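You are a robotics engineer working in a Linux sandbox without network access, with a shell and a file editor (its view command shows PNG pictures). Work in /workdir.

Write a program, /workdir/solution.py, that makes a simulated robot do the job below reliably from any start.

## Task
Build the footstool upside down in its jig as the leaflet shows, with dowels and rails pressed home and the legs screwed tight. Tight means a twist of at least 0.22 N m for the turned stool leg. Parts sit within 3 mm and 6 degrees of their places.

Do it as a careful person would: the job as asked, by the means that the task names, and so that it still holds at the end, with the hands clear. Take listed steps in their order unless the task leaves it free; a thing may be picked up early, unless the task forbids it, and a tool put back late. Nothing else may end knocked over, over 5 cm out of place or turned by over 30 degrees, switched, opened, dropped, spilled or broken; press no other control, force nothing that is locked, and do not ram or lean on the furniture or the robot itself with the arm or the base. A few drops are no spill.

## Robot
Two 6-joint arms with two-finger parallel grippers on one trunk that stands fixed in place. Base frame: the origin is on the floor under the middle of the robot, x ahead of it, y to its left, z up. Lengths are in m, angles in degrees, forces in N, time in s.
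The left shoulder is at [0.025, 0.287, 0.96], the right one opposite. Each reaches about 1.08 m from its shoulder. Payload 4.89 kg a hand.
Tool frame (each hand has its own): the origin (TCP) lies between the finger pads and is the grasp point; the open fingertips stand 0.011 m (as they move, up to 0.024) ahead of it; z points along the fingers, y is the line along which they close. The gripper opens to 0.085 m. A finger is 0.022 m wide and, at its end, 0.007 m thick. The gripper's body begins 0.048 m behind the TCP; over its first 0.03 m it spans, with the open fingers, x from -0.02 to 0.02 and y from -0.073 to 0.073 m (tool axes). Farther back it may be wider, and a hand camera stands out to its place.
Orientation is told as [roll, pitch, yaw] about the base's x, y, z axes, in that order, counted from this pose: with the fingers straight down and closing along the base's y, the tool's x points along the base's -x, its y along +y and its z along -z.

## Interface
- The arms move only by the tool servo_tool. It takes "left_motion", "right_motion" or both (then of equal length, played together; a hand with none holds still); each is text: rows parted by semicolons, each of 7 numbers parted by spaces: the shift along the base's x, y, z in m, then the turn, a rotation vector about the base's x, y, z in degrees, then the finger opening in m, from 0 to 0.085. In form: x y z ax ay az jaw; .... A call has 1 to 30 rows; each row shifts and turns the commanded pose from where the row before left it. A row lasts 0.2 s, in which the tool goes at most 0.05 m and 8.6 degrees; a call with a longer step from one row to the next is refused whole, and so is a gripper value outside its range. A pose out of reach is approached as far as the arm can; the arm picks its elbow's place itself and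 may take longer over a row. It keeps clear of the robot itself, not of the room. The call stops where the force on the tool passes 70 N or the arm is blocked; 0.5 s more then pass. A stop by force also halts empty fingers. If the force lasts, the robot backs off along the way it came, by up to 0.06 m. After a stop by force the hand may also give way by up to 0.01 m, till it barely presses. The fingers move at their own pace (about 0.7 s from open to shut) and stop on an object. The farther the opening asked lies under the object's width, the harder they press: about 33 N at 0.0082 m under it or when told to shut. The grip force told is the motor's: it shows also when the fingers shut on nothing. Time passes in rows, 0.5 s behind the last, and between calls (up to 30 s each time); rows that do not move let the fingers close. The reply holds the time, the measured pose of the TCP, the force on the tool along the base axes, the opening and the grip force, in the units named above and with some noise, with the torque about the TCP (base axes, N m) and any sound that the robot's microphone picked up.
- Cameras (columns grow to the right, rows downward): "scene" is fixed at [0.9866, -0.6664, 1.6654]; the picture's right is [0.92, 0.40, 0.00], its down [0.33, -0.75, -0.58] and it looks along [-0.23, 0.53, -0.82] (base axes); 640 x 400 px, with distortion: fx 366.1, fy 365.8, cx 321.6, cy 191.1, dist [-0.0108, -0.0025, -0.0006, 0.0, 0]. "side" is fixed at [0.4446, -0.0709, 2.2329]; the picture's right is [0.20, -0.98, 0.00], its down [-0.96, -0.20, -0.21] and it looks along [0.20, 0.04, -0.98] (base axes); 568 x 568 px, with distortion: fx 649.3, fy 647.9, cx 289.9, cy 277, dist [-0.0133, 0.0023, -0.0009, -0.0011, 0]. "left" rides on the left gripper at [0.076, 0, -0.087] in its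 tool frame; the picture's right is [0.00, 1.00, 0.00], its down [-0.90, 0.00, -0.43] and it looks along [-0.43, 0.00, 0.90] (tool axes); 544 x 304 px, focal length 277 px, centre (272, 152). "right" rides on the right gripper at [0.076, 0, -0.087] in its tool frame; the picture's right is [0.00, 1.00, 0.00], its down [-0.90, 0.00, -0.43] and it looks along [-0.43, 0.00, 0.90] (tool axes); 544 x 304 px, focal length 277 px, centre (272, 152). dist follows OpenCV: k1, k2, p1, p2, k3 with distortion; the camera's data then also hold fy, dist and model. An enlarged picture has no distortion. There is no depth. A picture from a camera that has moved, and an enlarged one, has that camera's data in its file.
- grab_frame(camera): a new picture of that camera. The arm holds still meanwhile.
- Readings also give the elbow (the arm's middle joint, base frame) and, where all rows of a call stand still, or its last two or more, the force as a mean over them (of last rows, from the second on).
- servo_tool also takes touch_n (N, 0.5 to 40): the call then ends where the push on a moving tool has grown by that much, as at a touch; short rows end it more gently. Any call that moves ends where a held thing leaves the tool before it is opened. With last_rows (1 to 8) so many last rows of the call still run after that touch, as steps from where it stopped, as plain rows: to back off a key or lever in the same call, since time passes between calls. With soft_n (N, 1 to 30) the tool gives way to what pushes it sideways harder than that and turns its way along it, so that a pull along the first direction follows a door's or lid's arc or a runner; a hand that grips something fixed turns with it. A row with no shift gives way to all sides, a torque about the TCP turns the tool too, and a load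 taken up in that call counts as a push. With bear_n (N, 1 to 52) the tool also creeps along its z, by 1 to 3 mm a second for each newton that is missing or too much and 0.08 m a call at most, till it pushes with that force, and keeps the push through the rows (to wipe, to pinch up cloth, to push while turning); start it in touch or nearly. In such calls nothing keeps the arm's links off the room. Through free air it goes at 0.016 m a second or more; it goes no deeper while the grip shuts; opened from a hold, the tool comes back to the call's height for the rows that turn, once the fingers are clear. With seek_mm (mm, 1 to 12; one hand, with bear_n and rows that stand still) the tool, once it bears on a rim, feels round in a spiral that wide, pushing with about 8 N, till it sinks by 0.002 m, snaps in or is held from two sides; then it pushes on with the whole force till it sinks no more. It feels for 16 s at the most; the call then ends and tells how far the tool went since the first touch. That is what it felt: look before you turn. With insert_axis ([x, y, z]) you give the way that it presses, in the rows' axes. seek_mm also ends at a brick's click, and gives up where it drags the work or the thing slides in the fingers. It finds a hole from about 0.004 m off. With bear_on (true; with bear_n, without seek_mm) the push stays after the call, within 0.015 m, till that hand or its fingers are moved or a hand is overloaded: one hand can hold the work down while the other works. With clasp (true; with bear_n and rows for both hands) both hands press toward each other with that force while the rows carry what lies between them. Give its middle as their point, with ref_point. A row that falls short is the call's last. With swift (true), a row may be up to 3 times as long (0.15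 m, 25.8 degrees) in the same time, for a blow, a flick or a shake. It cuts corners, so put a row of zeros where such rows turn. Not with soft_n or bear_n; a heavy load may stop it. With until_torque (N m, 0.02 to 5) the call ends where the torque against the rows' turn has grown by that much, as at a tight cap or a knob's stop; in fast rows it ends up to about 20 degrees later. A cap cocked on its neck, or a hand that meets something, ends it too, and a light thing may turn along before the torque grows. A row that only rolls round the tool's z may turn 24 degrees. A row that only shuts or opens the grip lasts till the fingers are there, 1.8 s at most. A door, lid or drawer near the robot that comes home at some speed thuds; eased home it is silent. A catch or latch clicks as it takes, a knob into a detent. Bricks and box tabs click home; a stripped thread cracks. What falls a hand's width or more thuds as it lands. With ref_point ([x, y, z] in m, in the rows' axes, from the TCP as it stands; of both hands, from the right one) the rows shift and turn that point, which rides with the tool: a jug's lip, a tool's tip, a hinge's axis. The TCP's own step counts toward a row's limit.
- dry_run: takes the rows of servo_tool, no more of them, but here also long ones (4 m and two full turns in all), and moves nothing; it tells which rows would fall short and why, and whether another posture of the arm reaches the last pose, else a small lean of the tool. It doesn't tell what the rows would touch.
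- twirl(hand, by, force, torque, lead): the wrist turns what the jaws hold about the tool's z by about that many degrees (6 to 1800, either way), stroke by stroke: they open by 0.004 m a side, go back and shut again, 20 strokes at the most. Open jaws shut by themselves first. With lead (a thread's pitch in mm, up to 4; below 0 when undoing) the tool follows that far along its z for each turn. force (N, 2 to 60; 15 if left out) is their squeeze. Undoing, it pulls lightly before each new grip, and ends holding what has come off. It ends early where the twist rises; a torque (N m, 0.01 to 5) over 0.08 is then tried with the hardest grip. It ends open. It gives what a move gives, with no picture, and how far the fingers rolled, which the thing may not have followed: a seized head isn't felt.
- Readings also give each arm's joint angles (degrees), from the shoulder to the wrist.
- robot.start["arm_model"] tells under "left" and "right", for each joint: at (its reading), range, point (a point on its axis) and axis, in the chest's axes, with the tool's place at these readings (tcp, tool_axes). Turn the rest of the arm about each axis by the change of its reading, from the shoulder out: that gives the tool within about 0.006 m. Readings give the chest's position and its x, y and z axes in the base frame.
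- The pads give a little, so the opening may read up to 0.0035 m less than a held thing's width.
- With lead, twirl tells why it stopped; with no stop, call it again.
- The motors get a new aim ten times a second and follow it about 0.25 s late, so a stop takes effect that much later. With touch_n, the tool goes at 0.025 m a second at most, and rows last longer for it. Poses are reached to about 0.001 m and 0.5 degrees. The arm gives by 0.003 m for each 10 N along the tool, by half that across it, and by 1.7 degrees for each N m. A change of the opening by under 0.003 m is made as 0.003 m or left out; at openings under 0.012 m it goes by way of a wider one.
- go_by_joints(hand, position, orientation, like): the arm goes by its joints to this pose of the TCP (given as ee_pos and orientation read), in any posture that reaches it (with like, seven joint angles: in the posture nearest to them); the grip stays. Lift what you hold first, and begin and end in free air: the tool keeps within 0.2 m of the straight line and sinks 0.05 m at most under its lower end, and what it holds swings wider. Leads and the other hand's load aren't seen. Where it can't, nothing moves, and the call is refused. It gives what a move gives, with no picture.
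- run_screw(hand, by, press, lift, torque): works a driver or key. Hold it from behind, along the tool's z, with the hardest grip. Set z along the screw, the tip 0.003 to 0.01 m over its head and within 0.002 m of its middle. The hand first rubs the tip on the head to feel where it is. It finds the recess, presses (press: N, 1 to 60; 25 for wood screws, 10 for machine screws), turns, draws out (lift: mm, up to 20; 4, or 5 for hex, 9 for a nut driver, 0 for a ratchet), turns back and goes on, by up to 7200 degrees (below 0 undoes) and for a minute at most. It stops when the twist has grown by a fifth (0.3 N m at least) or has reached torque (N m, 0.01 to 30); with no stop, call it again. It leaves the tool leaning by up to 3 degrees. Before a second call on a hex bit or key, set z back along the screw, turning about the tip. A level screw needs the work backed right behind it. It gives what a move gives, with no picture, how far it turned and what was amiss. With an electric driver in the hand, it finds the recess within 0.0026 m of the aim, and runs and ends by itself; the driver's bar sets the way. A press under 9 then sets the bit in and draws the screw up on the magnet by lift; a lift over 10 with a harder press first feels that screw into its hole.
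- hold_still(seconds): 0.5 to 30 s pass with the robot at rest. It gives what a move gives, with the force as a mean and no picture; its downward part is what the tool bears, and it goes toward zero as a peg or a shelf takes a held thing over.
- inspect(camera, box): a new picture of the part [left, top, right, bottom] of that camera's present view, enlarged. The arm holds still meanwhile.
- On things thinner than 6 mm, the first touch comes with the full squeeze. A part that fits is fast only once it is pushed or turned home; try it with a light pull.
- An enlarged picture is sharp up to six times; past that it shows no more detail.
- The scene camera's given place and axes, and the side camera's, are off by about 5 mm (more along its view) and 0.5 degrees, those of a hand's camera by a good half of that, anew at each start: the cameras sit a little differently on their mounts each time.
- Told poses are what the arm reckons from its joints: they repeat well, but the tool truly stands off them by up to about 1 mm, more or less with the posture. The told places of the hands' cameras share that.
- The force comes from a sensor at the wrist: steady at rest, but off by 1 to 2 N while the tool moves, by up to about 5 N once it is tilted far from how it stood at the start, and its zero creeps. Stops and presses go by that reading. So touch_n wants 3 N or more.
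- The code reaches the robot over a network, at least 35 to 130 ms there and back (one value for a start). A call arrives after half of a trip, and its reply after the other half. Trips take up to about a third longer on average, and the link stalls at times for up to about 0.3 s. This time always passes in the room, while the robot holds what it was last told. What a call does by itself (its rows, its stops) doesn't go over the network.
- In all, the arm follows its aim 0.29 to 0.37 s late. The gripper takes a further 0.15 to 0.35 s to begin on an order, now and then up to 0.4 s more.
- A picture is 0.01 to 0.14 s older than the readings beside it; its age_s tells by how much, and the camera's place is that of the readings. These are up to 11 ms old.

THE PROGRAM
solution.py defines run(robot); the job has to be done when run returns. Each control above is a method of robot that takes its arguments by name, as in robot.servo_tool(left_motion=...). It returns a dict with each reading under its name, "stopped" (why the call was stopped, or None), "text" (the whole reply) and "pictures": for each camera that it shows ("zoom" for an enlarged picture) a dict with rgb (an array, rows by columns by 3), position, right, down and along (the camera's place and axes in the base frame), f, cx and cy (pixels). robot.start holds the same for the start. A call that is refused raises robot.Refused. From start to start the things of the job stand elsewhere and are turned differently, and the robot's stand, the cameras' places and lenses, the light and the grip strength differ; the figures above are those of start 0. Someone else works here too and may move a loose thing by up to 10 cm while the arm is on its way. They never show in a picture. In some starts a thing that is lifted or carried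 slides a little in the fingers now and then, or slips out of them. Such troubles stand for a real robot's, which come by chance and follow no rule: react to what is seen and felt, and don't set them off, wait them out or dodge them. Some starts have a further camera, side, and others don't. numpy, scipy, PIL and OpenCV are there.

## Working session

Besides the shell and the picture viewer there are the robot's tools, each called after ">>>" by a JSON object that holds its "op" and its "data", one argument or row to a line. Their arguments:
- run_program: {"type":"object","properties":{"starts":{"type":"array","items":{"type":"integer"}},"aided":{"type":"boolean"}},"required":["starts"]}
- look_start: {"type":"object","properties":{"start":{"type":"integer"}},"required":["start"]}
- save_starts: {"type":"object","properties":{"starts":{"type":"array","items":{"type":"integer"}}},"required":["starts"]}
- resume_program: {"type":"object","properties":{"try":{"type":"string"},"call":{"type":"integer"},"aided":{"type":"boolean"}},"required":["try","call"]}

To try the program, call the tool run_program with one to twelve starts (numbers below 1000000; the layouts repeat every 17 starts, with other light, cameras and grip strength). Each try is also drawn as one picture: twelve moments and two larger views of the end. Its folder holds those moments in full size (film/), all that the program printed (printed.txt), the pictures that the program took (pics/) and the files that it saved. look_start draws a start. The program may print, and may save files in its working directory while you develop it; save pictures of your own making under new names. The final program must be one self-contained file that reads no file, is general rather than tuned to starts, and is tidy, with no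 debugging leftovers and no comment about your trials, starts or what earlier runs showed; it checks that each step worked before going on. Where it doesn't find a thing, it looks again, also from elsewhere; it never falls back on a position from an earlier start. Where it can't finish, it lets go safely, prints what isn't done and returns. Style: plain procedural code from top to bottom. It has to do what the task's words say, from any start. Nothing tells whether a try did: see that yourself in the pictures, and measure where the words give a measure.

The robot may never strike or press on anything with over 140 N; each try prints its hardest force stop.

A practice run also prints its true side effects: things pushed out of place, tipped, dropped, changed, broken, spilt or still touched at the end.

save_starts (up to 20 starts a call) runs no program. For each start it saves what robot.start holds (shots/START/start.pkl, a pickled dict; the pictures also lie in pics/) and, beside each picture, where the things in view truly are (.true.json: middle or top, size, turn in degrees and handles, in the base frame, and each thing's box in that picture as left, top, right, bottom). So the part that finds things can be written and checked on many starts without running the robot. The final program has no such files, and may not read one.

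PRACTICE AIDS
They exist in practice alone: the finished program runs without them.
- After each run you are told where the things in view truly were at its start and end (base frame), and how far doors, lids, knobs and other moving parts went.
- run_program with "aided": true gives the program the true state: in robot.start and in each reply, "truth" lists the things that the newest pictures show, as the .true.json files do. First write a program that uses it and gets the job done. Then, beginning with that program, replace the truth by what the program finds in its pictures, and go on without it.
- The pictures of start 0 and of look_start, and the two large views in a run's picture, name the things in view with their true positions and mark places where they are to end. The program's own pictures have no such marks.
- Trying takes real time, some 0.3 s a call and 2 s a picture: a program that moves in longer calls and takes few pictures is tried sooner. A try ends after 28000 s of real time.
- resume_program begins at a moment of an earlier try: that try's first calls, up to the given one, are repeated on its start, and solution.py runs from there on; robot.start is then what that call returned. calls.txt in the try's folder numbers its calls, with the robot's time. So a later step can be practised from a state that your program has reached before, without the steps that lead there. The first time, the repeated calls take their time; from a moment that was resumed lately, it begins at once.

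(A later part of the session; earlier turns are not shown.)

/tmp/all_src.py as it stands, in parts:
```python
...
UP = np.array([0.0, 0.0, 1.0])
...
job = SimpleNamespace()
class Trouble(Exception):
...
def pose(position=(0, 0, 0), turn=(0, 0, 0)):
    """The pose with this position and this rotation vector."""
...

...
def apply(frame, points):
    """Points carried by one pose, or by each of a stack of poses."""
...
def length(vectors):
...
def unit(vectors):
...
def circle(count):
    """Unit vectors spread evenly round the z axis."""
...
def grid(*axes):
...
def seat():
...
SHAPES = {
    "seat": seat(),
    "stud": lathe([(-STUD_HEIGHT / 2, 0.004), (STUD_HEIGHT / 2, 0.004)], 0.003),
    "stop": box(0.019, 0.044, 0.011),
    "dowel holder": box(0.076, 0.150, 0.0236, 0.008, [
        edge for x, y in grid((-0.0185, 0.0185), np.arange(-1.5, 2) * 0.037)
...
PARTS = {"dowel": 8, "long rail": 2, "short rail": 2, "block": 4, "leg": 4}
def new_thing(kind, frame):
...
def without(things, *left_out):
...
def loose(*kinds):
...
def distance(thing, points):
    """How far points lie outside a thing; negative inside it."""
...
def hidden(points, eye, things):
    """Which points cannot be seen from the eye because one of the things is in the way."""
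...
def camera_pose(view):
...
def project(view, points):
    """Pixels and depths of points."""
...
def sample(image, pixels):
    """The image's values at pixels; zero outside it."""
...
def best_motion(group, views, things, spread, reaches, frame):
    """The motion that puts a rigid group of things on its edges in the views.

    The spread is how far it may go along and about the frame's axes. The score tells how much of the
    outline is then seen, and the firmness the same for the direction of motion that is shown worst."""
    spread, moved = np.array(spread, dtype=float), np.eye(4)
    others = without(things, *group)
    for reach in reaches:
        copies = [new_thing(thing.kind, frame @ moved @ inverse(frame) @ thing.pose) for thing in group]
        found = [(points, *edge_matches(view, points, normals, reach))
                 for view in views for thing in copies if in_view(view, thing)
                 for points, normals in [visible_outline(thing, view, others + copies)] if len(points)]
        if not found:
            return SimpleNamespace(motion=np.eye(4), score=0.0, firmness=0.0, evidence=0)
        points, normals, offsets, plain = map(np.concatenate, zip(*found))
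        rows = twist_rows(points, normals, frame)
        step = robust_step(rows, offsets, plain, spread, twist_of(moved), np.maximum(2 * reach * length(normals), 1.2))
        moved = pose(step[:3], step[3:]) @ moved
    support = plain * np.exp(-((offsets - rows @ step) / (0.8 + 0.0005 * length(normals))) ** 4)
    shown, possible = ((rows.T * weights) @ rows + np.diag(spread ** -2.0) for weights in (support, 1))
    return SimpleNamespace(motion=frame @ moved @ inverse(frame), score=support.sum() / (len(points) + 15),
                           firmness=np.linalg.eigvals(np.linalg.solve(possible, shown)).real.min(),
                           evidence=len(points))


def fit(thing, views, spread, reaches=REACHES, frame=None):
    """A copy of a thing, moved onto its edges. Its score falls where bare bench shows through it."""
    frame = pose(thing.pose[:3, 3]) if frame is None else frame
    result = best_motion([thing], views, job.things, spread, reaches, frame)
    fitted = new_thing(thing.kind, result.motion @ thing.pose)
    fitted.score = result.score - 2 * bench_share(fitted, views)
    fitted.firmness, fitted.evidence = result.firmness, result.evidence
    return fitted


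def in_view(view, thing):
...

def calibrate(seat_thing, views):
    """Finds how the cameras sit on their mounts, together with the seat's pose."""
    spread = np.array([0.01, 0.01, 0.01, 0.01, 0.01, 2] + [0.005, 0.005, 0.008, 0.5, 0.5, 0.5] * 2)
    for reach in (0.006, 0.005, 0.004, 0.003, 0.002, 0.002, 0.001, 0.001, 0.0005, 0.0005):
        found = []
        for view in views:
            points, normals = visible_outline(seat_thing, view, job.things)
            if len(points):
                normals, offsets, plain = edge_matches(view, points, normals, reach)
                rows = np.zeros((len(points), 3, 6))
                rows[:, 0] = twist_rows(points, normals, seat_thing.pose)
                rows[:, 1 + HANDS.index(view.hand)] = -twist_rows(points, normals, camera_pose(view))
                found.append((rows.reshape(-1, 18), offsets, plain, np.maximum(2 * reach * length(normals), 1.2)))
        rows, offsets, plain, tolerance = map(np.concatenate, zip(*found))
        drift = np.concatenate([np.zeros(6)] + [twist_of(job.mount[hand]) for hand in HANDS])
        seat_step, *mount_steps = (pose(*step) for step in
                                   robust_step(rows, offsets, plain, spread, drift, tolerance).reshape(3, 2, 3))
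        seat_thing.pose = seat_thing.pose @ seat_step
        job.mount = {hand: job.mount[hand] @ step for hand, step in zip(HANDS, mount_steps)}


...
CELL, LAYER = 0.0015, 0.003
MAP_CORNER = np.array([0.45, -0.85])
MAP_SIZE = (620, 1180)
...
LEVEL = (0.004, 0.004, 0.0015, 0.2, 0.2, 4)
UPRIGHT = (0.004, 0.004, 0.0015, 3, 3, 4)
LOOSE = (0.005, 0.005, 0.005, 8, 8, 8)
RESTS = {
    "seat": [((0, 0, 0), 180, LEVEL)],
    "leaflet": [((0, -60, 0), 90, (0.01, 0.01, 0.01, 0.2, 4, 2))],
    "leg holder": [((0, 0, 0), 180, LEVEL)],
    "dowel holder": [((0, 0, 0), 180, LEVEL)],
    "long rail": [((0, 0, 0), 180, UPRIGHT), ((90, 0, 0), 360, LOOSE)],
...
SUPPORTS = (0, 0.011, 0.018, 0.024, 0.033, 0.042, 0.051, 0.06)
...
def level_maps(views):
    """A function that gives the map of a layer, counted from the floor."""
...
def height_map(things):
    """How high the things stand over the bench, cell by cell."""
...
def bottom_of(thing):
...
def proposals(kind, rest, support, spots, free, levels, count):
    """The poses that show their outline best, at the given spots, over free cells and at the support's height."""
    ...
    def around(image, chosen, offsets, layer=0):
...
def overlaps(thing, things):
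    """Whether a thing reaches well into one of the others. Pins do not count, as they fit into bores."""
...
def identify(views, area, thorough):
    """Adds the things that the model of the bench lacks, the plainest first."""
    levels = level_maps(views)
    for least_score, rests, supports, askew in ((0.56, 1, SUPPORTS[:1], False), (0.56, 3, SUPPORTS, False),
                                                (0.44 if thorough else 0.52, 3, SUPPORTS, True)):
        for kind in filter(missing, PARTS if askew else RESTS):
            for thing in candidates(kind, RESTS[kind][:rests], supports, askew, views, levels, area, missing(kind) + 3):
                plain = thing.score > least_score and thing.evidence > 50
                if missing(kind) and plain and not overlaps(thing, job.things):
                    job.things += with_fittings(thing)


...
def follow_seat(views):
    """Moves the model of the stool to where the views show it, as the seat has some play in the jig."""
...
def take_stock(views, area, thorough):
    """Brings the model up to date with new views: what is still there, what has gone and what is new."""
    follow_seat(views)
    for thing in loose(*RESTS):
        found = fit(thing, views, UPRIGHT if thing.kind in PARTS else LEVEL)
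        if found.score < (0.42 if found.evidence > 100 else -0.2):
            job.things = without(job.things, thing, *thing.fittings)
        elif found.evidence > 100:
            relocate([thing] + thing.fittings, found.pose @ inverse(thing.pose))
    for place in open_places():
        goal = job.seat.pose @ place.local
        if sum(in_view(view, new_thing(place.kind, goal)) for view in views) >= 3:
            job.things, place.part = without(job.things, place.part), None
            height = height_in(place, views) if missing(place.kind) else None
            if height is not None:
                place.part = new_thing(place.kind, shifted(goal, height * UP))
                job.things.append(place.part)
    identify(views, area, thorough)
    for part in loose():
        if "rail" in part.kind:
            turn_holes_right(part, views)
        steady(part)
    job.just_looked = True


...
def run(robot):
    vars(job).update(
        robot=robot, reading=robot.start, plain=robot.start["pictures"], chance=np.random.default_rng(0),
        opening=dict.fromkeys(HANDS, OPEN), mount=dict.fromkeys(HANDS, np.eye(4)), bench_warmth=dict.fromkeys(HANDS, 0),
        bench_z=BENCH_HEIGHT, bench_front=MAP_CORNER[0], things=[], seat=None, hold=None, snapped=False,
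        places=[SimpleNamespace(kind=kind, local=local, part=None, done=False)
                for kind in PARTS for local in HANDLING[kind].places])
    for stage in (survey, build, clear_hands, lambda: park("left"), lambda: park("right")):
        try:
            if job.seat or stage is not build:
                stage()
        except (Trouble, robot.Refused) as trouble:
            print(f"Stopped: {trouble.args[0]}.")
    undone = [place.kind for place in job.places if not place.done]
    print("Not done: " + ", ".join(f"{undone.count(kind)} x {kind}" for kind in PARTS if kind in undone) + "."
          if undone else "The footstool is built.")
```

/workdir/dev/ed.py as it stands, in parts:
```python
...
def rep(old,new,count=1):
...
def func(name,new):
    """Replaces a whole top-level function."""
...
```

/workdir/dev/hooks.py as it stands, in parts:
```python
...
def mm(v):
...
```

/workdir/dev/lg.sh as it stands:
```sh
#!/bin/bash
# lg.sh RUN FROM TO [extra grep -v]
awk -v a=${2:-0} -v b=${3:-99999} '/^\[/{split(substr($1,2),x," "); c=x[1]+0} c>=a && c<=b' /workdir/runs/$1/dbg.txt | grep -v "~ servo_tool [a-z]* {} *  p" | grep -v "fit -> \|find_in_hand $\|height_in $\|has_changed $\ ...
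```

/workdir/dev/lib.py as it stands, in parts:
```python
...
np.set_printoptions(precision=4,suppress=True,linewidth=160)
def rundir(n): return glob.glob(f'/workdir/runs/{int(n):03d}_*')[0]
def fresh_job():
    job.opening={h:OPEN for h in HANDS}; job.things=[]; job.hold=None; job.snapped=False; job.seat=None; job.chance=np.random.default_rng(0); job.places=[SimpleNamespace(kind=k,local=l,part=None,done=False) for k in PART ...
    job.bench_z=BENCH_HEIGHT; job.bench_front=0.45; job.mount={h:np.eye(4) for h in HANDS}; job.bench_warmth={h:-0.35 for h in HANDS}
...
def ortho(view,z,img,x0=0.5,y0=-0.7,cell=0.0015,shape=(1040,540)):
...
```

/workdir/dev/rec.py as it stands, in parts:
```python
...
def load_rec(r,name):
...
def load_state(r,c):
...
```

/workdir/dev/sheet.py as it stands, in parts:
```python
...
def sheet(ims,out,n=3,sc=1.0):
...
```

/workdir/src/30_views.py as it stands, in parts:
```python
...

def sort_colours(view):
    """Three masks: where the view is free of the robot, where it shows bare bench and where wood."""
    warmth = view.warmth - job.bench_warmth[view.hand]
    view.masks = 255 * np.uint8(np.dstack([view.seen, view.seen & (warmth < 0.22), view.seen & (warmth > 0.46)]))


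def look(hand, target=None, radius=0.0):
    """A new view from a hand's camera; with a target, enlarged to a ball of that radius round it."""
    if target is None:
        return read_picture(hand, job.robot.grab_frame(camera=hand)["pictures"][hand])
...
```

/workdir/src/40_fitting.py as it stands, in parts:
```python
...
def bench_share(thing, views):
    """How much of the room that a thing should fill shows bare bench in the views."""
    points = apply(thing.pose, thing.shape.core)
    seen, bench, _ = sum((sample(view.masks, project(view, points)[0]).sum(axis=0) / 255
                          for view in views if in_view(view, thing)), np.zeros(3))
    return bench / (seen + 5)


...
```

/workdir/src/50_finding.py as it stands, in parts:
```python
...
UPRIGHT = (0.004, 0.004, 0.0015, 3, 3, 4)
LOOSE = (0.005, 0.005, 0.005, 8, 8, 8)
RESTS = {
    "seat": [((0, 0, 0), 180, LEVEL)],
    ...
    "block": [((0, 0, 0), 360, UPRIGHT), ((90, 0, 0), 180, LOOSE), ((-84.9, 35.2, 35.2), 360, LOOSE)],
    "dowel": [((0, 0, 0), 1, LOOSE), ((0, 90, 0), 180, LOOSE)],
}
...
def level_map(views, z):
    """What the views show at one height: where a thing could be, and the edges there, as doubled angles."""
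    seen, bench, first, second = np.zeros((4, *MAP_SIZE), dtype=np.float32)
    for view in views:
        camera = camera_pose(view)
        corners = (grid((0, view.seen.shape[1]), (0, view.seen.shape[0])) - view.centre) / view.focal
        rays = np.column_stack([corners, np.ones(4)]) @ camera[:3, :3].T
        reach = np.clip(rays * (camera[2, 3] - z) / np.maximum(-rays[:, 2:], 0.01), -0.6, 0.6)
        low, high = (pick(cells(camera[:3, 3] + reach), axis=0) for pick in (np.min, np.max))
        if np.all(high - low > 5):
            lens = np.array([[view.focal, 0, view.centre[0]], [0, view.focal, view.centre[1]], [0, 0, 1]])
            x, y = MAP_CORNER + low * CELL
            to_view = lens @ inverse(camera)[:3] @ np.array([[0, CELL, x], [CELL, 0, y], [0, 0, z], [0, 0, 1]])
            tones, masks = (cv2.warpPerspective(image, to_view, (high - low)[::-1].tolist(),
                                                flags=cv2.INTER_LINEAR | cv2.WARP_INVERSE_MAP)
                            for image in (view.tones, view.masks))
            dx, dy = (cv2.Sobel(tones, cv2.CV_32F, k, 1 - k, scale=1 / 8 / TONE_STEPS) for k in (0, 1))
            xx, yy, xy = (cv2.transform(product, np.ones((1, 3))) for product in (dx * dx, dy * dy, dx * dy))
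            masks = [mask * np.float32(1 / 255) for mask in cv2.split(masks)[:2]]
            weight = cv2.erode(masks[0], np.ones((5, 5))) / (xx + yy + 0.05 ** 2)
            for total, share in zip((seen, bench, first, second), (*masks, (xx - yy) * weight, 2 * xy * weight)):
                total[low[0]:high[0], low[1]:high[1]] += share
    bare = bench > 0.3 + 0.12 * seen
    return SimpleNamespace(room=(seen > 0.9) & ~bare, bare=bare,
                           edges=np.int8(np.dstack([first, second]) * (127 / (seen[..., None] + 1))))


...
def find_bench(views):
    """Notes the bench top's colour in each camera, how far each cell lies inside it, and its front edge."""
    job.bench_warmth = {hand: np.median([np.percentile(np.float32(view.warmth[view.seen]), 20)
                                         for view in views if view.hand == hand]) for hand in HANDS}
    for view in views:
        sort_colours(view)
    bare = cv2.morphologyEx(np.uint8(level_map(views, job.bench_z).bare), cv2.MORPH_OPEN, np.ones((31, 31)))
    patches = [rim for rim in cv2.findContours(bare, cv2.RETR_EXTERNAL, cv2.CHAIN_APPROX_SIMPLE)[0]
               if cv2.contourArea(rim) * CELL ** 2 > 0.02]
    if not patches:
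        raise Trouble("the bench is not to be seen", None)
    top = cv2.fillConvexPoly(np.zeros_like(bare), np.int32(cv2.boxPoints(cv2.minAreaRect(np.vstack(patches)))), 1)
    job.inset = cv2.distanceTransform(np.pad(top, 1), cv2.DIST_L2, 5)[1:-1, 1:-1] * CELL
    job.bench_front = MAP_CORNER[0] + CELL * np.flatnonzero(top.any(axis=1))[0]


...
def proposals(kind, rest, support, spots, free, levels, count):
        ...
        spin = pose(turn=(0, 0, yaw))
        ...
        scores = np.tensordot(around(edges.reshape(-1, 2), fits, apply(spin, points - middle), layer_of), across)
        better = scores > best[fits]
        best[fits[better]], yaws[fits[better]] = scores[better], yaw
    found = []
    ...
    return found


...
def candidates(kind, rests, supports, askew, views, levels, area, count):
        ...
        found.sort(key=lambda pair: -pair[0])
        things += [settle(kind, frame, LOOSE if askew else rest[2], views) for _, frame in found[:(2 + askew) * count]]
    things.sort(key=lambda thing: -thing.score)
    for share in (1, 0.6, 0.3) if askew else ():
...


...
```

```bash
cd /workdir; W=220 dev/lg.sh 018_start2 296 380 "take_stock\|STEP\|stool_views" | grep -v "^   " | head -48; W=220 dev/lg.sh 018_start7 190 208 "take_stock\|STEP\|stool_views" | grep -v "^   "
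```

```text
[296 t=635]   post_watcher -> True (876.1,87.3,873.6)
[298 t=635]   find_in_hand -> dowel(750.8,-129.5,787.2) z[ 0.008 -0.007  1.   ] truth(751.0,-130.0,788.0) tilt 0 yaw 133.0 off (0.1,-0.0,0.7) (0.0,0.8,-0.0) [1: s0.68 f0.86 n43]
[302 t=638]   find_in_hand -> dowel(750.5,-130.3,777.7) z[-0.008  0.011  1.   ] truth(751.0,-131.0,778.0) tilt 1 yaw 133.0 off (0.1,-0.0,0.8) (0.0,0.4,0.0) [1: s0.68 f0.77 n44]
[306 t=641]   find_in_hand -> dowel(750.1,-130.1,777.7) z[0.002 0.    1.   ] truth(751.0,-130.0,778.0) tilt 0 yaw 133.0 off (-0.0,-0.0,1.1) (0.0,0.3,0.0) [1: s0.67 f0.75 n46]
[308 t=646]   ~ right {'touch_n': 7}   p (734.4,-114.1,785.5) F (-1.5,-3.1,2.7) M [-0.04 -0.35  0.42] w (10.1)
[311 t=647]   find_in_hand -> dowel(750.1,-129.7,780.5) z[ 0.005 -0.002  1.   ] truth(750.0,-130.0,780.0) tilt 1 yaw 133.0 off (-0.1,-0.1,1.0) (0.0,0.9,0.0) [1: s0.66 f0.86 n44]
[311 t=647] set_in TROUBLE the dowel sits badly in the fingers
[311 t=647] clear_hands 
[312 t=649]   put_down (803.2,-177.4,744.7)
[315 t=661]     ~ right {'touch_n': 4}   p (805.5,-194.1,767.5) F (0.2,0.4,2.4) M [ 0.02  0.04 -0.03] w (10.1)
[317 t=664] look_again (750.7,-129.9,760.4)
[327 t=687] look_again -> missing []
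[327 t=687] pick right dowel(801.7,-176.9,744.7) z[ 0.131 -0.991  0.   ] truth(802.0,-178.0,745.0) tilt 90 yaw -173.0 grip(cost 4.5 tilt 60 p(-23.0,-0.0,17.1) lean 0) cost 14.1 goal (750.2,-128.9,760.2)
[330 t=697]   ~ right {'touch_n': 5}   p (805.6,-200.9,777.9) F (0.2,-0.3,0.2) M [ 0.02  0.   -0.01] w (19.4)
[331 t=699]   ~ right {'touch_n': 5}   p (805.2,-194.2,767.4) F (0.0,-0.2,-0.2) M [ 0.04  0.   -0.04] w (19.4)
[333 t=702] pick -> width (9.7) look s0.70 n58 moved (0.4,-0.6,-0.0)
[333 t=702] set_in dowel (750.2,-128.9,760.2)
[337 t=718]   post_watcher -> True (875.8,89.3,875.6)
[339 t=718]   find_in_hand -> dowel(749.2,-128.3,788.4) z[-0.005 -0.001  1.   ] truth(749.0,-129.0,788.0) tilt 1 yaw 153.0 off (0.2,-0.0,0.9) (0.0,0.1,-0.0) [1: s0.67 f0.91 n38]
[339 t=718] set_in TROUBLE the dowel sits badly in the fingers
[339 t=718] clear_hands 
[340 t=719]   put_down (802.1,-177.5,744.7)
[343 t=731]     ~ right {'touch_n': 4} STOP:row 18: touch  p (805.3,-194.8,767.2) F (0.6,-0.1,0.4) M [ 0.01  0.05 -0.01] w (9.7)
[345 t=734] look_again (750.2,-128.9,760.2)
[355 t=757] look_again -> missing []
[355 t=757] pick right dowel(802.4,-176.9,744.7) z[ 0.152 -0.988  0.   ] truth(803.0,-178.0,745.0) tilt 90 yaw -171.0 grip(cost 4.5 tilt 60 p(-23.0,-0.0,17.1) lean 0) cost 17.1 goal (750.3,-129.0,760.3)
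[358 t=767]   ~ right {'touch_n': 5}   p (805.9,-201.1,778.7) F (0.4,0.0,0.5) M [-0.03  0.04  0.  ] w (18.4)
[359 t=768]   ~ right {'touch_n': 5}   p (806.5,-194.7,767.2) F (-0.1,-0.3,0.4) M [ 0.01 -0.02 -0.05] w (18.4)
[361 t=772] pick -> width (10.1) look s0.70 n58 moved (0.6,-0.7,-0.0)
[361 t=772] set_in dowel (750.3,-129.0,760.3)
[365 t=787]   post_watcher -> True (874.8,87.9,875.9)
[367 t=787]   find_in_hand -> dowel(749.2,-128.5,787.1) z[-0.016  0.019  1.   ] truth(750.0,-129.0,787.0) tilt 2 yaw 146.0 off (2.9,-0.0,1.3) (0.0,-1.0,-0.0) [1: s0.63 f0.85 n36]
[371 t=790]   find_in_hand -> dowel(750.0,-130.1,777.5) z[-0.003  0.006  1.   ] truth(750.0,-130.0,777.0) tilt 1 yaw 147.0 off (3.0,-0.0,1.3) (0.0,-1.5,-0.0) [1: s0.61 f0.69 n34]
[373 t=794]   ~ right {'touch_n': 7}   p (735.6,-115.4,786.5) F (-0.7,-2.1,2.1) M [-0.04 -0.37  0.38] w (9.7)
[375 t=794]   height_in -> (8.1) [3: s0.46 f0.69 n23]
[377 t=798] set_in -> dowel(749.6,-129.5,768.6) z[-0.  0.  1.] truth(750.0,-130.0,767.0) tilt 1 yaw 147.0
[377 t=798] press dowel (0, 0) 40
[379 t=802]   ~ right {} STOP:row 5: the held thing left the tool; the commanded pose is now the measured one  p (722.3,-93.4,831.3) F (-0.9,-1.9,-1.2) M [ 0.05 -0.3   0.35] w (0.0)
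[379 t=802] press TROUBLE the right arm did not get through: row 5: the held thing left the tool; the commanded pose is now the measured one
[379 t=802] clear_hands 
[380 t=805]   ~ right {'touch_n': 10}   p (695.5,-65.9,862.9) F (-1.1,-2.1,-1.7) M [ 0.05 -0.29  0.3 ] w (0.0)
[380 t=805] look_again (722.3,-93.4,831.3)
[191 t=438]   height_in -> (-0.1) [3: s0.54 f0.55 n86]
[191 t=438] is_home -> True dowel(829.1,280.1,761.0) z[ 0. -0.  1.] truth(831.0,280.0,760.0) tilt 2 yaw -6.0
[191 t=438] pick right dowel(966.2,-339.4,755.3) z[-0.  0.  1.] truth(966.0,-341.0,755.0) tilt 0 yaw -103.0 grip(cost 0.7 tilt 15 p(-6.3,-0.0,25.5) lean 0) cost 3.9 goal (749.1,280.0,761.0)
[196 t=459]   ~ right {'touch_n': 5}   p (962.2,-348.8,792.8) F (-1.0,-0.8,-0.2) M [ 0.11 -0.14  0.  ] w (17.9)
[197 t=460]   ~ right {'touch_n': 5}   p (963.0,-347.0,780.8) F (-0.8,-0.5,-0.1) M [ 0.08 -0.12  0.  ] w (17.9)
[199 t=464] pick -> width (9.6) look s0.32 n20 moved (0.5,-1.8,0.0)
[199 t=464] set_in dowel (749.1,280.0,761.0)
[204 t=483]   post_watcher -> True (531.4,405.7,876.9)
[206 t=483]   find_in_hand -> dowel(748.9,280.2,788.2) z[-0.01  -0.011  1.   ] truth(749.0,280.0,788.0) tilt 0 yaw -103.0 off (0.0,-0.0,-0.6) (0.0,-0.9,-0.0) [1: s0.62 f0.70 n33]
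[206 t=483] set_in TROUBLE the dowel sits badly in the fingers
[206 t=483] clear_hands 
[207 t=485]   put_down (966.7,-341.2,755.3)
```

```bash
cd /workdir; cp -r src data/src_018; cd dev; cat > e20.py <<'E'
from ed import *
# --- evidence from several views, colour of dowels, doubt after a miss
rep('''            return SimpleNamespace(motion=np.eye(4), score=0.0, firmness=0.0, evidence=0)''',
    '''            return SimpleNamespace(motion=np.eye(4), score=0.0, firmness=0.0, evidence=0, witnesses=0)''')
rep('''                           evidence=len(points))''','''                           evidence=len(points), witnesses=sum(len(match[0]) > 12 for match in found))''')
rep('''    fitted.firmness, fitted.evidence = result.firmness, result.evidence
''','''    fitted.firmness, fitted.evidence, fitted.witnesses = result.firmness, result.evidence, result.witnesses
''')
rep('''def calibrate(seat_thing, views):''','''def warmer_by(dowel, views):
    """How much warmer in colour a dowel shows than what lies on both its sides and beyond one of its ends."""
    axis, contrasts = apply(dowel.pose, np.linspace(-0.011, 0.011, 8)[:, None] * UP), []
    for view in (view for view in views if in_view(view, dowel)):
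        eye = camera_pose(view)[:3, 3]
        side = unit(np.cross(axis[0] - eye, dowel.pose[:3, 2]))
        ends = axis[[0, -1]] + np.outer((-0.011, 0.011), unit(np.cross(side, axis[0] - eye)))
        lines = axis[~hidden(axis, eye, job.things)] + np.array([-0.0085, 0, 0.0085])[:, None, None] * side
        pixels = project(view, np.vstack([*lines, ends]))[0]
        if lines.shape[1] > 2 and sample(view.masks, pixels)[:, 0].min() > 250:
            warmth = sample(np.float32(view.warmth), pixels)
            left, inside, right = np.median(warmth[:-2].reshape(3, -1), axis=1)
            contrasts.append(inside - max(left, right, warmth[-2:].min()))
    return np.median(contrasts + [0.0])


def calibrate(seat_thing, views):''')
rep("lines = axis[~hidden(axis, eye, job.things)] + np.array([-0.0085, 0, 0.0085])[:, None, None] * side",
    "lines = axis[~hidden(axis, eye, others)] + np.array([-0.0085, 0, 0.0085])[:, None, None] * side")
rep("def warmer_by(dowel, views):","def warmer_by(dowel, views, others):")
func('settle','''
def weigh(thing, views, others):
    """Adds to a fitted thing's score: for a dowel's colour, as its edges are faint on the seat; and against a
    thing that has been reached for in vain."""
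    if thing.kind == "dowel":
        thing.score += np.clip(warmer_by(thing, views, others), 0, 0.15)
    thing.score -= 0.07 * sum(length(miss - thing.pose[:3, 3]) < 0.012 for miss in job.misses)
    return thing


def settle(kind, frame, spread, views):
    """A thing fitted from a rough pose. One that has sunk into the bench or into another thing loses score."""
    thing = fit(new_thing(kind, frame), views, spread, (max(0.04 * SHAPES[kind].radius, 0.003), 0.003, 0.0015, 0.0005))
    thing.score -= overlaps(thing, job.things) + (kind in PARTS) * 50 * max(job.bench_z - bottom_of(thing) - 0.002, 0)
    return weigh(thing, views, job.things)
''')
rep("plain = thing.score > least_score and thing.evidence > 50","plain = thing.score > least_score and thing.witnesses > 2 and (thing.firmness > 0.12 or kind not in PARTS)")
rep("found = fit(thing, views, UPRIGHT if thing.kind in PARTS else LEVEL)","found = weigh(fit(thing, views, UPRIGHT if thing.kind in PARTS else LEVEL), views, without(job.things, thing))")
rep("things=[], seat=None, hold=None, snapped=False,","things=[], misses=[], seat=None, hold=None, snapped=False,")
E
PYTHONPATH=. python e20.py; sed -i 's/job.opening={h:OPEN for h in HANDS}; job.things=\[\];/job.opening={h:OPEN for h in HANDS}; job.misses=[]; job.things=[];/; s/^def rundir/job.misses=[]\ndef rundir/' lib.py
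cat > d7.py <<'E'
from rec import *
import multiprocessing as mp
CASES=[('018_start14',c) for c in (112,127,144,286,302,328,406,423,441,451,466,483,501,519,603,619)]+[('018_start7',c) for c in (141,158,275,399)]+[('018_start6',c) for c in (162,187,208,223,239,391,408,434,538,564)]+[('018_start15',252),('018_start2',76),('018_start5',312),('018_start3',311)]
def one(a):
    run,call=a
    st=sorted(int(os.path.basename(x)[:-4]) for x in glob.glob(f'/workdir/runs/{run}/state/*.bin'))
    load_state(run,st[0]); inset=job.inset
    try: V,R=load_rec(run,f'{call:04d}_stock')
    except IndexError: return f'{run} {call} none'
    job.inset=inset
    T=np.array([t['centre'] for t in R['truth'] if 'dowel' in t['name'] and 'centre' in t])
    job.things=without(job.things,*[d for d in loose('dowel') if length(T-d.pose[:3,3]).min()>0.004 or distance(job.seat,d.pose[:3,3])<0.02])
    area=job.inset>0
    if len(V)<6:
        spot=np.mean([camera_pose(v)[:3,3]+camera_pose(v)[:3,2]*0.37 for v in V],axis=0)
        area=length(grid(*map(np.arange, MAP_SIZE)) * CELL + MAP_CORNER - spot[:2]).reshape(MAP_SIZE) < 0.2
    old=list(job.things); t=time.process_time()
    take_stock(V,area,len(V)>12)
    M=np.array([d.pose[:3,3] for d in job.things if d.kind=='dowel'])
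    lost=[c for c in T if length(M-c).min()>0.005]
    seen=lambda c: sum(bool(in_view(v,new_thing('dowel',pose(c)))) for v in V)
    new=[d for d in without(loose(),*old)]
    return f'{run[2:]} {call} v{len(V)} {time.process_time()-t:.0f}s lost '+' '.join(f'{mm(c)}v{seen(c)}' for c in lost)+' new '+' '.join(('' if d.kind=='dowel' else d.kind)+('OK' if length(T-d.pose[:3,3]).min()<0.005 else 'GHOST'+mm(d.pose[:3,3]))+f'{d.score:.2f}' for d in new)
if __name__=='__main__':
    cv2.setNumThreads(1)
    with mp.Pool(2,maxtasksperchild=5) as p:
        for r in p.imap(one,CASES): print(r,flush=True)
E
export OMP_NUM_THREADS=1 OPENBLAS_NUM_THREADS=1; timeout 560 python d7.py
```

```text
8_start14 112 v4 7s lost  new OK0.63
8_start14 127 v4 16s lost  new OK0.55
8_start14 144 v12 13s lost  new blockGHOST(667.8,-269.2,758.4)0.66 OK0.57
8_start14 286 v4 6s lost (852.0,48.0,763.0)v1 new 
8_start14 302 v12 12s lost (852.0,48.0,763.0)v5 new 
8_start14 328 v24 9s lost  new OK0.60
8_start14 406 v4 2s lost  new OK0.62
8_start14 423 v12 5s lost  new OK0.62
8_start14 441 v4 7s lost (768.0,148.0,763.0)v3 new short railGHOST(800.8,284.1,757.0)0.91
8_start14 451 v4 6s lost  new OK0.59
8_start14 466 v4 2s lost  new OK0.61
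8_start14 483 v12 5s lost  new OK0.65
8_start14 501 v4 6s lost (768.0,148.0,763.0)v1 new blockGHOST(657.5,-272.5,755.5)0.69
8_start14 519 v4 1s lost (768.0,148.0,763.0)v1 new GHOST(808.3,-255.7,745.0)0.58
8_start14 603 v4 7s lost (768.0,148.0,763.0)v1 new blockGHOST(697.0,-318.0,755.5)0.63
8_start14 619 v12 12s lost (768.0,148.0,763.0)v4 new 
8_start7 141 v4 9s lost (850.0,160.0,773.0)v4 new OK0.88
8_start7 158 v12 15s lost (872.0,315.0,751.0)v10 new OK0.65
8_start7 275 v24 11s lost (872.0,315.0,751.0)v12 new long railGHOST(849.7,476.8,757.3)0.78 short railGHOST(813.6,373.2,757.3)0.77 short railGHOST(862.1,421.1,757.3)0.74 OK0.68 OK0.62
8_start7 399 v12 14s lost (872.0,315.0,751.0)v0 (850.0,160.0,773.0)v2 new 
8_start6 162 v12 6s lost  new OK0.65
8_start6 187 v24 10s lost  new OK0.66
8_start6 208 v4 7s lost (736.0,263.0,763.0)v3 new OK0.64
8_start6 223 v4 6s lost (842.0,85.0,763.0)v3 (736.0,263.0,763.0)v3 new 
8_start6 239 v12 5s lost  new OK0.65 OK0.60
8_start6 391 v4 9s lost (736.0,263.0,763.0)v3 new OK0.66 OK0.63
8_start6 408 v12 16s lost (848.0,21.0,763.0)v12 (736.0,263.0,763.0)v9 new OK0.62
8_start6 434 v24 27s lost  new OK0.59 OK0.56 OK0.53
8_start6 538 v12 14s lost  new OK0.61 OK0.61 OK0.60
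8_start6 564 v24 19s lost  new OK0.59 OK0.58 OK0.57
8_start15 252 v4 6s lost (788.0,-13.0,773.0)v4 new GHOST(911.1,93.8,765.0)0.65
8_start2 76 v4 2s lost  new OK0.87
8_start5 312 v4 7s lost (793.0,-34.0,773.0)v4 new GHOST(920.7,86.8,755.5)0.53
8_start3 311 v4 2s lost  new OK0.74
```

```bash
cd /workdir/dev; export OMP_NUM_THREADS=1 OPENBLAS_NUM_THREADS=1; cat > d8.py <<'E'
from rec import *
ims=[]
for run,call,z in (('018_start15',252,0.775),('018_start5',312,0.775),('018_start7',141,0.775),('018_start14',302,0.765),('018_start6',408,0.765),('018_start6',223,0.765)):
    V,R=load_rec(run,f'{call:04d}_stock')
    x0,y0=job.seat.pose[:2,3]-(0.2,0.25)
    W=[];S=[]
    for v in V:
        w=np.float32(v.warmth); th=cv2.morphologyEx(ortho(v,z,w,x0,y0,0.0015,(333,266)),cv2.MORPH_TOPHAT,cv2.getStructuringElement(cv2.MORPH_ELLIPSE,(11,11)))
        s=cv2.erode(ortho(v,z,v.masks[...,0].copy(),x0,y0,0.0015,(333,266)),np.ones((11,11)))>250
        W.append(np.minimum(th,0.15)*s);S.append(s)
    m=np.sum(W,0)/(np.sum(S,0)+0.7)
    m=cv2.GaussianBlur(np.float32(m),(0,0),1.2)
    ims.append(cv2.resize(cv2.applyColorMap(np.uint8(np.clip(m/0.15*255,0,255)),cv2.COLORMAP_INFERNO).transpose(1,0,2)[::-1,::-1].copy(),None,fx=1.3,fy=1.3))
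sheet(ims,'/workdir/v/a.png',3)
E
python d8.py
```

```text
(no output)
```

View /workdir/v/a.png

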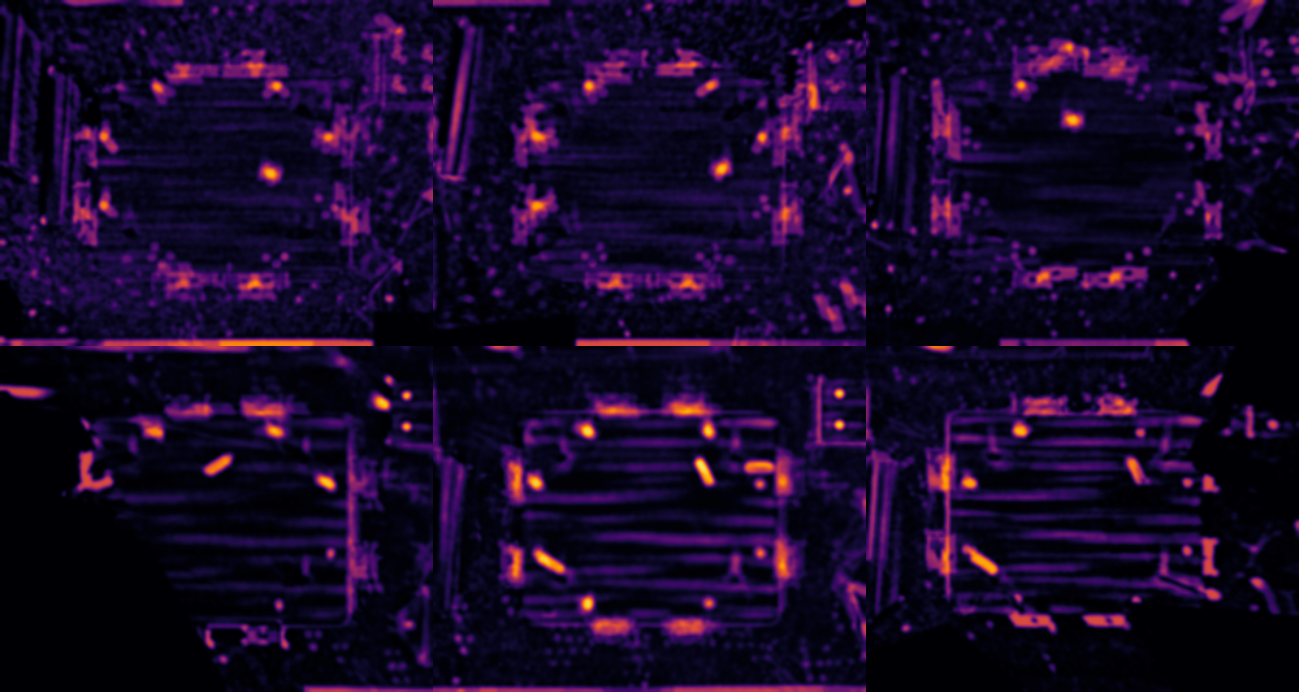

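```bash
cd /workdir/dev; cat > e21.py <<'E'
from ed import *
func('sort_colours','''
def sort_colours(view):
    """Four masks: where the view is free of the robot, where it shows bare bench, where wood, and how much it
    shows something slim that is warmer in colour than its surroundings."""
    warmth = np.float32(view.warmth) - job.bench_warmth[view.hand]
    slim = cv2.morphologyEx(warmth, cv2.MORPH_TOPHAT, cv2.getStructuringElement(cv2.MORPH_ELLIPSE, (15, 15)))
    masks = np.dstack([view.seen, warmth < 0.22, warmth > 0.46, np.minimum(slim / 0.15, 1)])
    view.masks = np.uint8(255 * masks * view.seen[..., None])
''')
rep('''    seen, bench, _ = sum((sample(view.masks, project(view, points)[0]).sum(axis=0) / 255
                          for view in views if in_view(view, thing)), np.zeros(3))''',
'''    seen, bench, _, _ = sum((sample(view.masks, project(view, points)[0]).sum(axis=0) / 255
                             for view in views if in_view(view, thing)), np.zeros(4))''')
rep('''    """What the views show at one height: where a thing could be, and the edges there, as doubled angles."""
    seen, bench, first, second = np.zeros((4, *MAP_SIZE), dtype=np.float32)''',
'''    """What the views show at one height: where a thing could be, what is slim, and the edges, as doubled angles."""
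    seen, bench, slim, first, second = totals = np.zeros((5, *MAP_SIZE), dtype=np.float32)''')
rep('''            masks = [mask * np.float32(1 / 255) for mask in cv2.split(masks)[:2]]''','''            masks = [masks[..., k] * np.float32(1 / 255) for k in (0, 1, 3)]''')
rep('''zip((seen, bench, first, second), (*masks,''','''zip(totals, (*masks,''')
rep('''    return SimpleNamespace(room=(seen > 0.9) & ~bare, bare=bare,
''','''    return SimpleNamespace(room=(seen > 0.9) & ~bare, bare=bare, slim=np.uint8(255 * slim / (seen + 0.7)),
''')
rep('''        better = scores > best[fits]
''','''        if kind == "dowel":
            scores += 0.4 / 255 * around(levels(z).slim.ravel(), fits, apply(spin, core)).mean(axis=1)
        better = scores > best[fits]
''')
rep('''        things += [settle(kind, frame, LOOSE if askew else rest[2], views) for _, frame in found[:(2 + askew) * count]]
''','''        found = found[:(2 + askew + 2 * (kind == "dowel")) * count]
        things += [settle(kind, frame, LOOSE if askew else rest[2], views) for _, frame in found]
''')
E
PYTHONPATH=. python e21.py; sed -i "s/'GHOST'+mm/'GHOST'*(d.kind=='dowel')+mm/" d7.py; export OMP_NUM_THREADS=1 OPENBLAS_NUM_THREADS=1; timeout 560 python d7.py
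```

```text
8_start14 112 v4 7s lost (851.0,48.0,763.0)v4 new GHOST(833.0,-108.6,756.6)0.56
8_start14 127 v4 15s lost  new OK0.55
8_start14 144 v12 12s lost (851.0,48.0,763.0)v12 new block(667.8,-269.2,758.4)0.66
8_start14 286 v4 5s lost (852.0,48.0,763.0)v1 new 
8_start14 302 v12 5s lost  new OK0.59
8_start14 328 v24 10s lost  new OK0.61
8_start14 406 v4 2s lost  new OK0.62
8_start14 423 v12 6s lost  new OK0.62
8_start14 441 v4 6s lost (768.0,148.0,763.0)v3 new short rail(800.8,284.1,757.0)0.91
8_start14 451 v4 6s lost (768.0,148.0,763.0)v4 new 
8_start14 466 v4 2s lost (768.0,148.0,763.0)v4 new GHOST(740.1,-74.5,781.4)0.63
8_start14 483 v12 5s lost  new OK0.65
8_start14 501 v4 6s lost (768.0,148.0,763.0)v1 new block(657.5,-272.5,755.5)0.69
8_start14 519 v4 2s lost (768.0,148.0,763.0)v1 new GHOST(808.3,-255.7,745.0)0.58
8_start14 603 v4 7s lost (768.0,148.0,763.0)v1 new block(697.0,-318.0,755.5)0.63
8_start14 619 v12 5s lost (768.0,148.0,763.0)v4 new GHOST(916.4,-11.7,758.4)0.57
8_start7 141 v4 7s lost  new OK0.69 OK0.86
8_start7 158 v12 6s lost  new OK0.69 OK0.65
8_start7 275 v24 13s lost (872.0,315.0,751.0)v12 new long rail(849.7,476.8,757.3)0.78 short rail(813.6,373.2,757.3)0.77 short rail(862.1,421.1,757.3)0.74 OK0.68 OK0.62
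8_start7 399 v12 14s lost (872.0,315.0,751.0)v0 (850.0,160.0,773.0)v2 new GHOST(914.6,185.5,763.3)0.58
8_start6 162 v12 7s lost  new OK0.65
8_start6 187 v24 12s lost  new OK0.66
8_start6 208 v4 9s lost (736.0,263.0,763.0)v3 new OK0.65
8_start6 223 v4 11s lost (842.0,85.0,763.0)v3 (736.0,263.0,763.0)v3 new 
8_start6 239 v12 7s lost  new OK0.65 OK0.60
8_start6 391 v4 12s lost (848.0,21.0,763.0)v4 (736.0,263.0,763.0)v3 new OK0.66 GHOST(846.7,21.8,769.3)0.62
8_start6 408 v12 23s lost (848.0,21.0,763.0)v12 (736.0,263.0,763.0)v9 new OK0.62 GHOST(831.6,307.9,757.9)0.57
8_start6 434 v24 37s lost  new OK0.59 OK0.56 OK0.54
8_start6 538 v12 21s lost  new OK0.62 OK0.56 OK0.59
8_start6 564 v24 12s lost  new OK0.60 OK0.59 OK0.58
8_start15 252 v4 3s lost  new OK0.83
8_start2 76 v4 3s lost  new OK0.87
8_start5 312 v4 3s lost  new OK0.72
8_start3 311 v4 3s lost  new OK0.74
```

```bash
cd /workdir/dev; cat > e22.py <<'E'
from ed import *
rep('''    """How much warmer in colour a dowel shows than what lies on both its sides and beyond one of its ends."""
    axis, contrasts = apply(dowel.pose, np.linspace(-0.011, 0.011, 8)[:, None] * UP), []
''','''    """How much warmer in colour a dowel shows than what lies on both its sides and beyond one of its ends. It
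    does not count where a known thing of that colour is right behind."""
    axis, contrasts = apply(dowel.pose, np.linspace(-0.011, 0.011, 8)[:, None] * UP), []
    alike = [thing for thing in others if thing.kind in ("dowel", "stop")]
''')
rep('''        lines = axis[~hidden(axis, eye, others)] + np.array([-0.0085, 0, 0.0085])[:, None, None] * side
''','''        own = ~hidden(axis, eye, others) & ~hidden(axis + 0.02 * unit(axis - eye), eye, alike)
        lines = axis[own] + np.array([-0.0085, 0, 0.0085])[:, None, None] * side
''')
func('weigh','''
def is_supported(thing, others):
    """Whether a thing touches the bench or other things on all sides of its middle."""
    def points_of(body):
        return apply(body.pose, np.vstack([body.shape.core, body.shape.corners]))

    own, middle = points_of(thing), thing.pose[:3, 3]
    touching = [own[own[:, 2] < job.bench_z + 0.0045]]
    for other in others:
        if distance(other, middle) < thing.shape.radius + 0.005:
            theirs = points_of(other)
            touching += [own[distance(other, own) < 0.0045], theirs[distance(thing, theirs) < 0.0045]]
    return ((np.vstack(touching) - middle) @ circle(16).T).max(axis=0, initial=-1).min() > -0.003


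def weigh(thing, views, others):
    """Adds to a fitted thing's score: for a dowel's colour, as its edges are faint on the seat; against a part
    that hangs in the air; and against one that has been reached for in vain."""
    if thing.kind == "dowel":
        thing.score += np.clip(warmer_by(thing, views, others), 0, 0.15)
    thing.score -= 0.15 * (thing.kind in PARTS and not is_supported(thing, others))
    thing.score -= 0.07 * sum(length(miss - thing.pose[:3, 3]) < 0.012 for miss in job.misses)
    return thing
''')
E
PYTHONPATH=. python e22.py; cat > d9.py <<'E'
from rec import *
for run,call,c in (('018_start14',144,(0.851,0.048,0.763)),('018_start14',451,(0.768,0.148,0.763)),('018_start6',408,(0.848,0.021,0.763)),('018_start6',408,(0.736,0.263,0.763))):
    st=sorted(int(os.path.basename(x)[:-4]) for x in glob.glob(f'/workdir/runs/{run}/state/*.bin'))
    load_state(run,st[0]); inset=job.inset
    V,R=load_rec(run,f'{call:04d}_stock'); job.inset=inset; follow_seat(V)
    T=np.array([t['centre'] for t in R['truth'] if 'dowel' in t['name'] and 'centre' in t])
    job.things=without(job.things,*[d for d in loose('dowel') if length(T-d.pose[:3,3]).min()>0.004 or distance(job.seat,d.pose[:3,3])<0.02])
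    heights=height_map(job.things); lv=level_maps(V); F=[]
    for s in SUPPORTS:
        free=heights<s+0.004; spots=free&(heights>s-0.004)&(job.inset>0)
        if spots.any(): F+=[(a,b,s) for a,b in proposals('dowel',RESTS['dowel'][1],s,spots,free,lv,4)]
    F.sort(key=lambda p:-p[0]); print(run,call,c)
    for k,(a,b,s) in enumerate(F[:16]):
        t=settle('dowel',b,LOOSE,V); d=length(b[:3,3]-c)
        if d<0.012 or t.score>0.45: print('  ',k,s,f'{a:.2f}',mm(b[:3,3]),b[:3,2],'->',mm(t.pose[:3,3]),t.pose[:3,2],f's{t.score:.2f} f{t.firmness:.2f} w{t.witnesses} c{warmer_by(t,V,job.things):.2f}',is_supported(t,job.things),'REAL'*bool(d<0.012))
E
export OMP_NUM_THREADS=1 OPENBLAS_NUM_THREADS=1; python d9.py
```

```text
018_start14 144 (0.851, 0.048, 0.763)
   0 0.018 0.77 (850.5,47.0,763.0) [ 0.5797 -0.8148  0.    ] -> (849.7,47.7,766.1) [ 0.5694 -0.8213 -0.0348] s0.56 f0.27 w12 c0.18 True REAL
   5 0.018 0.59 (853.5,54.5,763.0) [ 0.5797 -0.8148  0.    ] -> (854.8,49.5,757.5) [ 0.5325 -0.8439  0.0654] s-0.50 f0.27 w11 c0.11 True REAL
   6 0.018 0.58 (858.0,44.0,763.0) [ 0.4473 -0.8944  0.    ] -> (856.3,47.8,756.3) [ 0.5268 -0.8499  0.0107] s-0.58 f0.28 w11 c0.00 True REAL
   12 0 0.49 (819.0,-469.0,745.0) [ 0.6983 -0.7158  0.    ] -> (820.3,-468.5,745.2) [ 0.6729 -0.7396  0.0093] s0.57 f0.89 w1 c0.00 True 
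018_start14 451 (0.768, 0.148, 0.763)
   0 0.018 0.70 (769.5,150.5,763.0) [ 0.8002 -0.5998  0.    ] -> (770.9,149.9,756.8) [ 0.7485 -0.6617  0.0439] s-0.53 f0.30 w3 c0.03 True REAL
   3 0.018 0.55 (772.5,143.0,763.0) [ 0.8002 -0.5998  0.    ] -> (768.0,146.2,764.0) [ 0.8256 -0.5641  0.0075] s0.56 f0.31 w4 c0.11 True REAL
   4 0.024 0.53 (910.5,-298.0,769.0) [ 0.9997 -0.0248  0.    ] -> (909.3,-297.6,772.4) [ 0.9998 -0.0112 -0.0192] s0.48 f0.02 w2 c0.00 True 
   8 0.024 0.50 (919.5,-298.0,769.0) [ 0.9997 -0.0248  0.    ] -> (918.3,-297.7,772.2) [ 0.9994 -0.014  -0.0325] s0.46 f0.01 w2 c0.01 True 
   10 0.018 0.46 (762.0,147.5,763.0) [ 0.883  -0.4694  0.    ] -> (768.2,145.7,764.6) [ 0.8112 -0.5819  0.0584] s0.50 f0.34 w4 c0.06 True REAL
   11 0.033 0.44 (673.5,-283.0,778.0) [0.9052 0.425  0.    ] -> (671.0,-282.8,778.8) [0.9087 0.4166 0.0248] s0.47 f0.07 w1 c0.04 True 
   14 0.018 0.42 (763.5,156.5,763.0) [ 0.883  -0.4694  0.    ] -> (767.4,152.8,756.6) [ 0.7671 -0.6412  0.0203] s-0.65 f0.08 w3 c0.00 True REAL
018_start6 408 (0.848, 0.021, 0.763)
   0 0.018 0.77 (841.5,83.0,763.8) [0.9052 0.425  0.    ] -> (842.5,83.4,764.7) [0.9005 0.4349 0.0045] s0.62 f0.38 w12 c0.22 True 
   1 0.018 0.69 (850.5,21.5,763.8) [0.0496 0.9988 0.    ] -> (850.9,21.0,761.8) [-0.0188  0.9958  0.0897] s0.53 f0.24 w12 c0.14 True REAL
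   6 0.018 0.64 (849.0,86.0,763.8) [0.9052 0.425  0.    ] -> (842.5,83.4,764.7) [0.8989 0.4381 0.0042] s0.62 f0.38 w12 c0.22 True 
018_start6 408 (0.736, 0.263, 0.763)
   0 0.018 0.77 (841.5,83.0,763.8) [0.9052 0.425  0.    ] -> (842.5,83.4,764.7) [0.9005 0.4349 0.0045] s0.62 f0.38 w12 c0.22 True 
   1 0.018 0.69 (850.5,21.5,763.8) [0.0496 0.9988 0.    ] -> (850.9,21.0,761.8) [-0.0188  0.9958  0.0897] s0.53 f0.24 w12 c0.14 True 
   3 0.018 0.65 (736.5,264.5,763.8) [0.4912 0.8711 0.    ] -> (734.9,261.2,767.6) [0.4978 0.8617 0.0981] s0.32 f0.18 w7 c0.13 False REAL
   6 0.018 0.64 (849.0,86.0,763.8) [0.9052 0.425  0.    ] -> (842.5,83.4,764.7) [0.8989 0.4381 0.0042] s0.62 f0.38 w12 c0.22 True 
```

```bash
cd /workdir/dev; cat > e23.py <<'E'
from ed import *
rep('''LOOSE = (0.005, 0.005, 0.005, 8, 8, 8)
''','''LYING = (0.004, 0.004, 0.0001, 0.2, 0.2, 8)
LOOSE = (0.005, 0.005, 0.005, 8, 8, 8)
''')
rep('''"dowel": [((0, 0, 0), 1, LOOSE), ((0, 90, 0), 180, LOOSE)],''','''"dowel": [((0, 0, 0), 1, UPRIGHT), ((0, 90, 0), 180, LYING)],''')
rep('''        found = weigh(fit(thing, views, UPRIGHT if thing.kind in PARTS else LEVEL), views, without(job.things, thing))
''','''        spread = LYING if thing.kind == "dowel" and abs(thing.pose[2, 2]) < 0.02 else UPRIGHT
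        found = weigh(fit(thing, views, spread if thing.kind in PARTS else LEVEL), views, without(job.things, thing))
''')
E
PYTHONPATH=. python e23.py; export OMP_NUM_THREADS=1 OPENBLAS_NUM_THREADS=1; timeout 560 python d7.py
```

```text
8_start14 112 v4 3s lost  new OK0.64
8_start14 127 v4 19s lost  new OK0.55
8_start14 144 v12 8s lost  new block(667.8,-269.2,758.4)0.66 OK0.59
8_start14 286 v4 7s lost (852.0,48.0,763.0)v1 new 
8_start14 302 v12 6s lost  new OK0.58
8_start14 328 v24 11s lost  new OK0.61
8_start14 406 v4 2s lost  new OK0.63
8_start14 423 v12 7s lost  new OK0.62
8_start14 441 v4 8s lost (768.0,148.0,763.0)v3 new short rail(800.8,284.1,757.0)0.91
8_start14 451 v4 2s lost  new OK0.58
8_start14 466 v4 2s lost  new OK0.65
8_start14 483 v12 6s lost  new OK0.65
8_start14 501 v4 8s lost (768.0,148.0,763.0)v1 new block(657.5,-272.5,755.5)0.69
8_start14 519 v4 2s lost (768.0,148.0,763.0)v1 new GHOST(808.5,-255.6,745.0)0.56
8_start14 603 v4 8s lost (768.0,148.0,763.0)v1 new block(697.0,-318.0,755.5)0.63
8_start14 619 v12 16s lost (768.0,148.0,763.0)v4 new GHOST(914.9,-13.2,760.4)0.61
8_start7 141 v4 3s lost (872.0,315.0,751.0)v4 new OK0.69 GHOST(875.4,314.5,745.3)0.57
8_start7 158 v12 20s lost  new OK0.66 OK0.81
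8_start7 275 v24 13s lost (872.0,315.0,751.0)v12 new long rail(849.7,476.8,757.3)0.78 short rail(813.6,373.2,757.3)0.77 short rail(862.1,421.1,757.3)0.74 OK0.69 OK0.62
8_start7 399 v12 18s lost (872.0,315.0,751.0)v0 (850.0,160.0,773.0)v2 new 
8_start6 162 v12 7s lost  new OK0.64
8_start6 187 v24 11s lost  new OK0.64
8_start6 208 v4 9s lost (736.0,263.0,763.0)v3 new OK0.67
8_start6 223 v4 11s lost (842.0,85.0,763.0)v3 (736.0,263.0,763.0)v3 new 
8_start6 239 v12 7s lost  new OK0.64 OK0.59
8_start6 391 v4 13s lost (736.0,263.0,763.0)v3 new OK0.64 OK0.62
8_start6 408 v12 26s lost  new OK0.62 OK0.56 OK0.52
8_start6 434 v24 45s lost  new OK0.59 OK0.56 OK0.54
8_start6 538 v12 9s lost  new OK0.62 OK0.59 OK0.58
8_start6 564 v24 14s lost  new OK0.59 OK0.58 OK0.57
8_start15 252 v4 3s lost  new OK0.83
8_start2 76 v4 3s lost  new OK0.85
8_start5 312 v4 3s lost  new OK0.72
8_start3 311 v4 3s lost  new OK0.70
```

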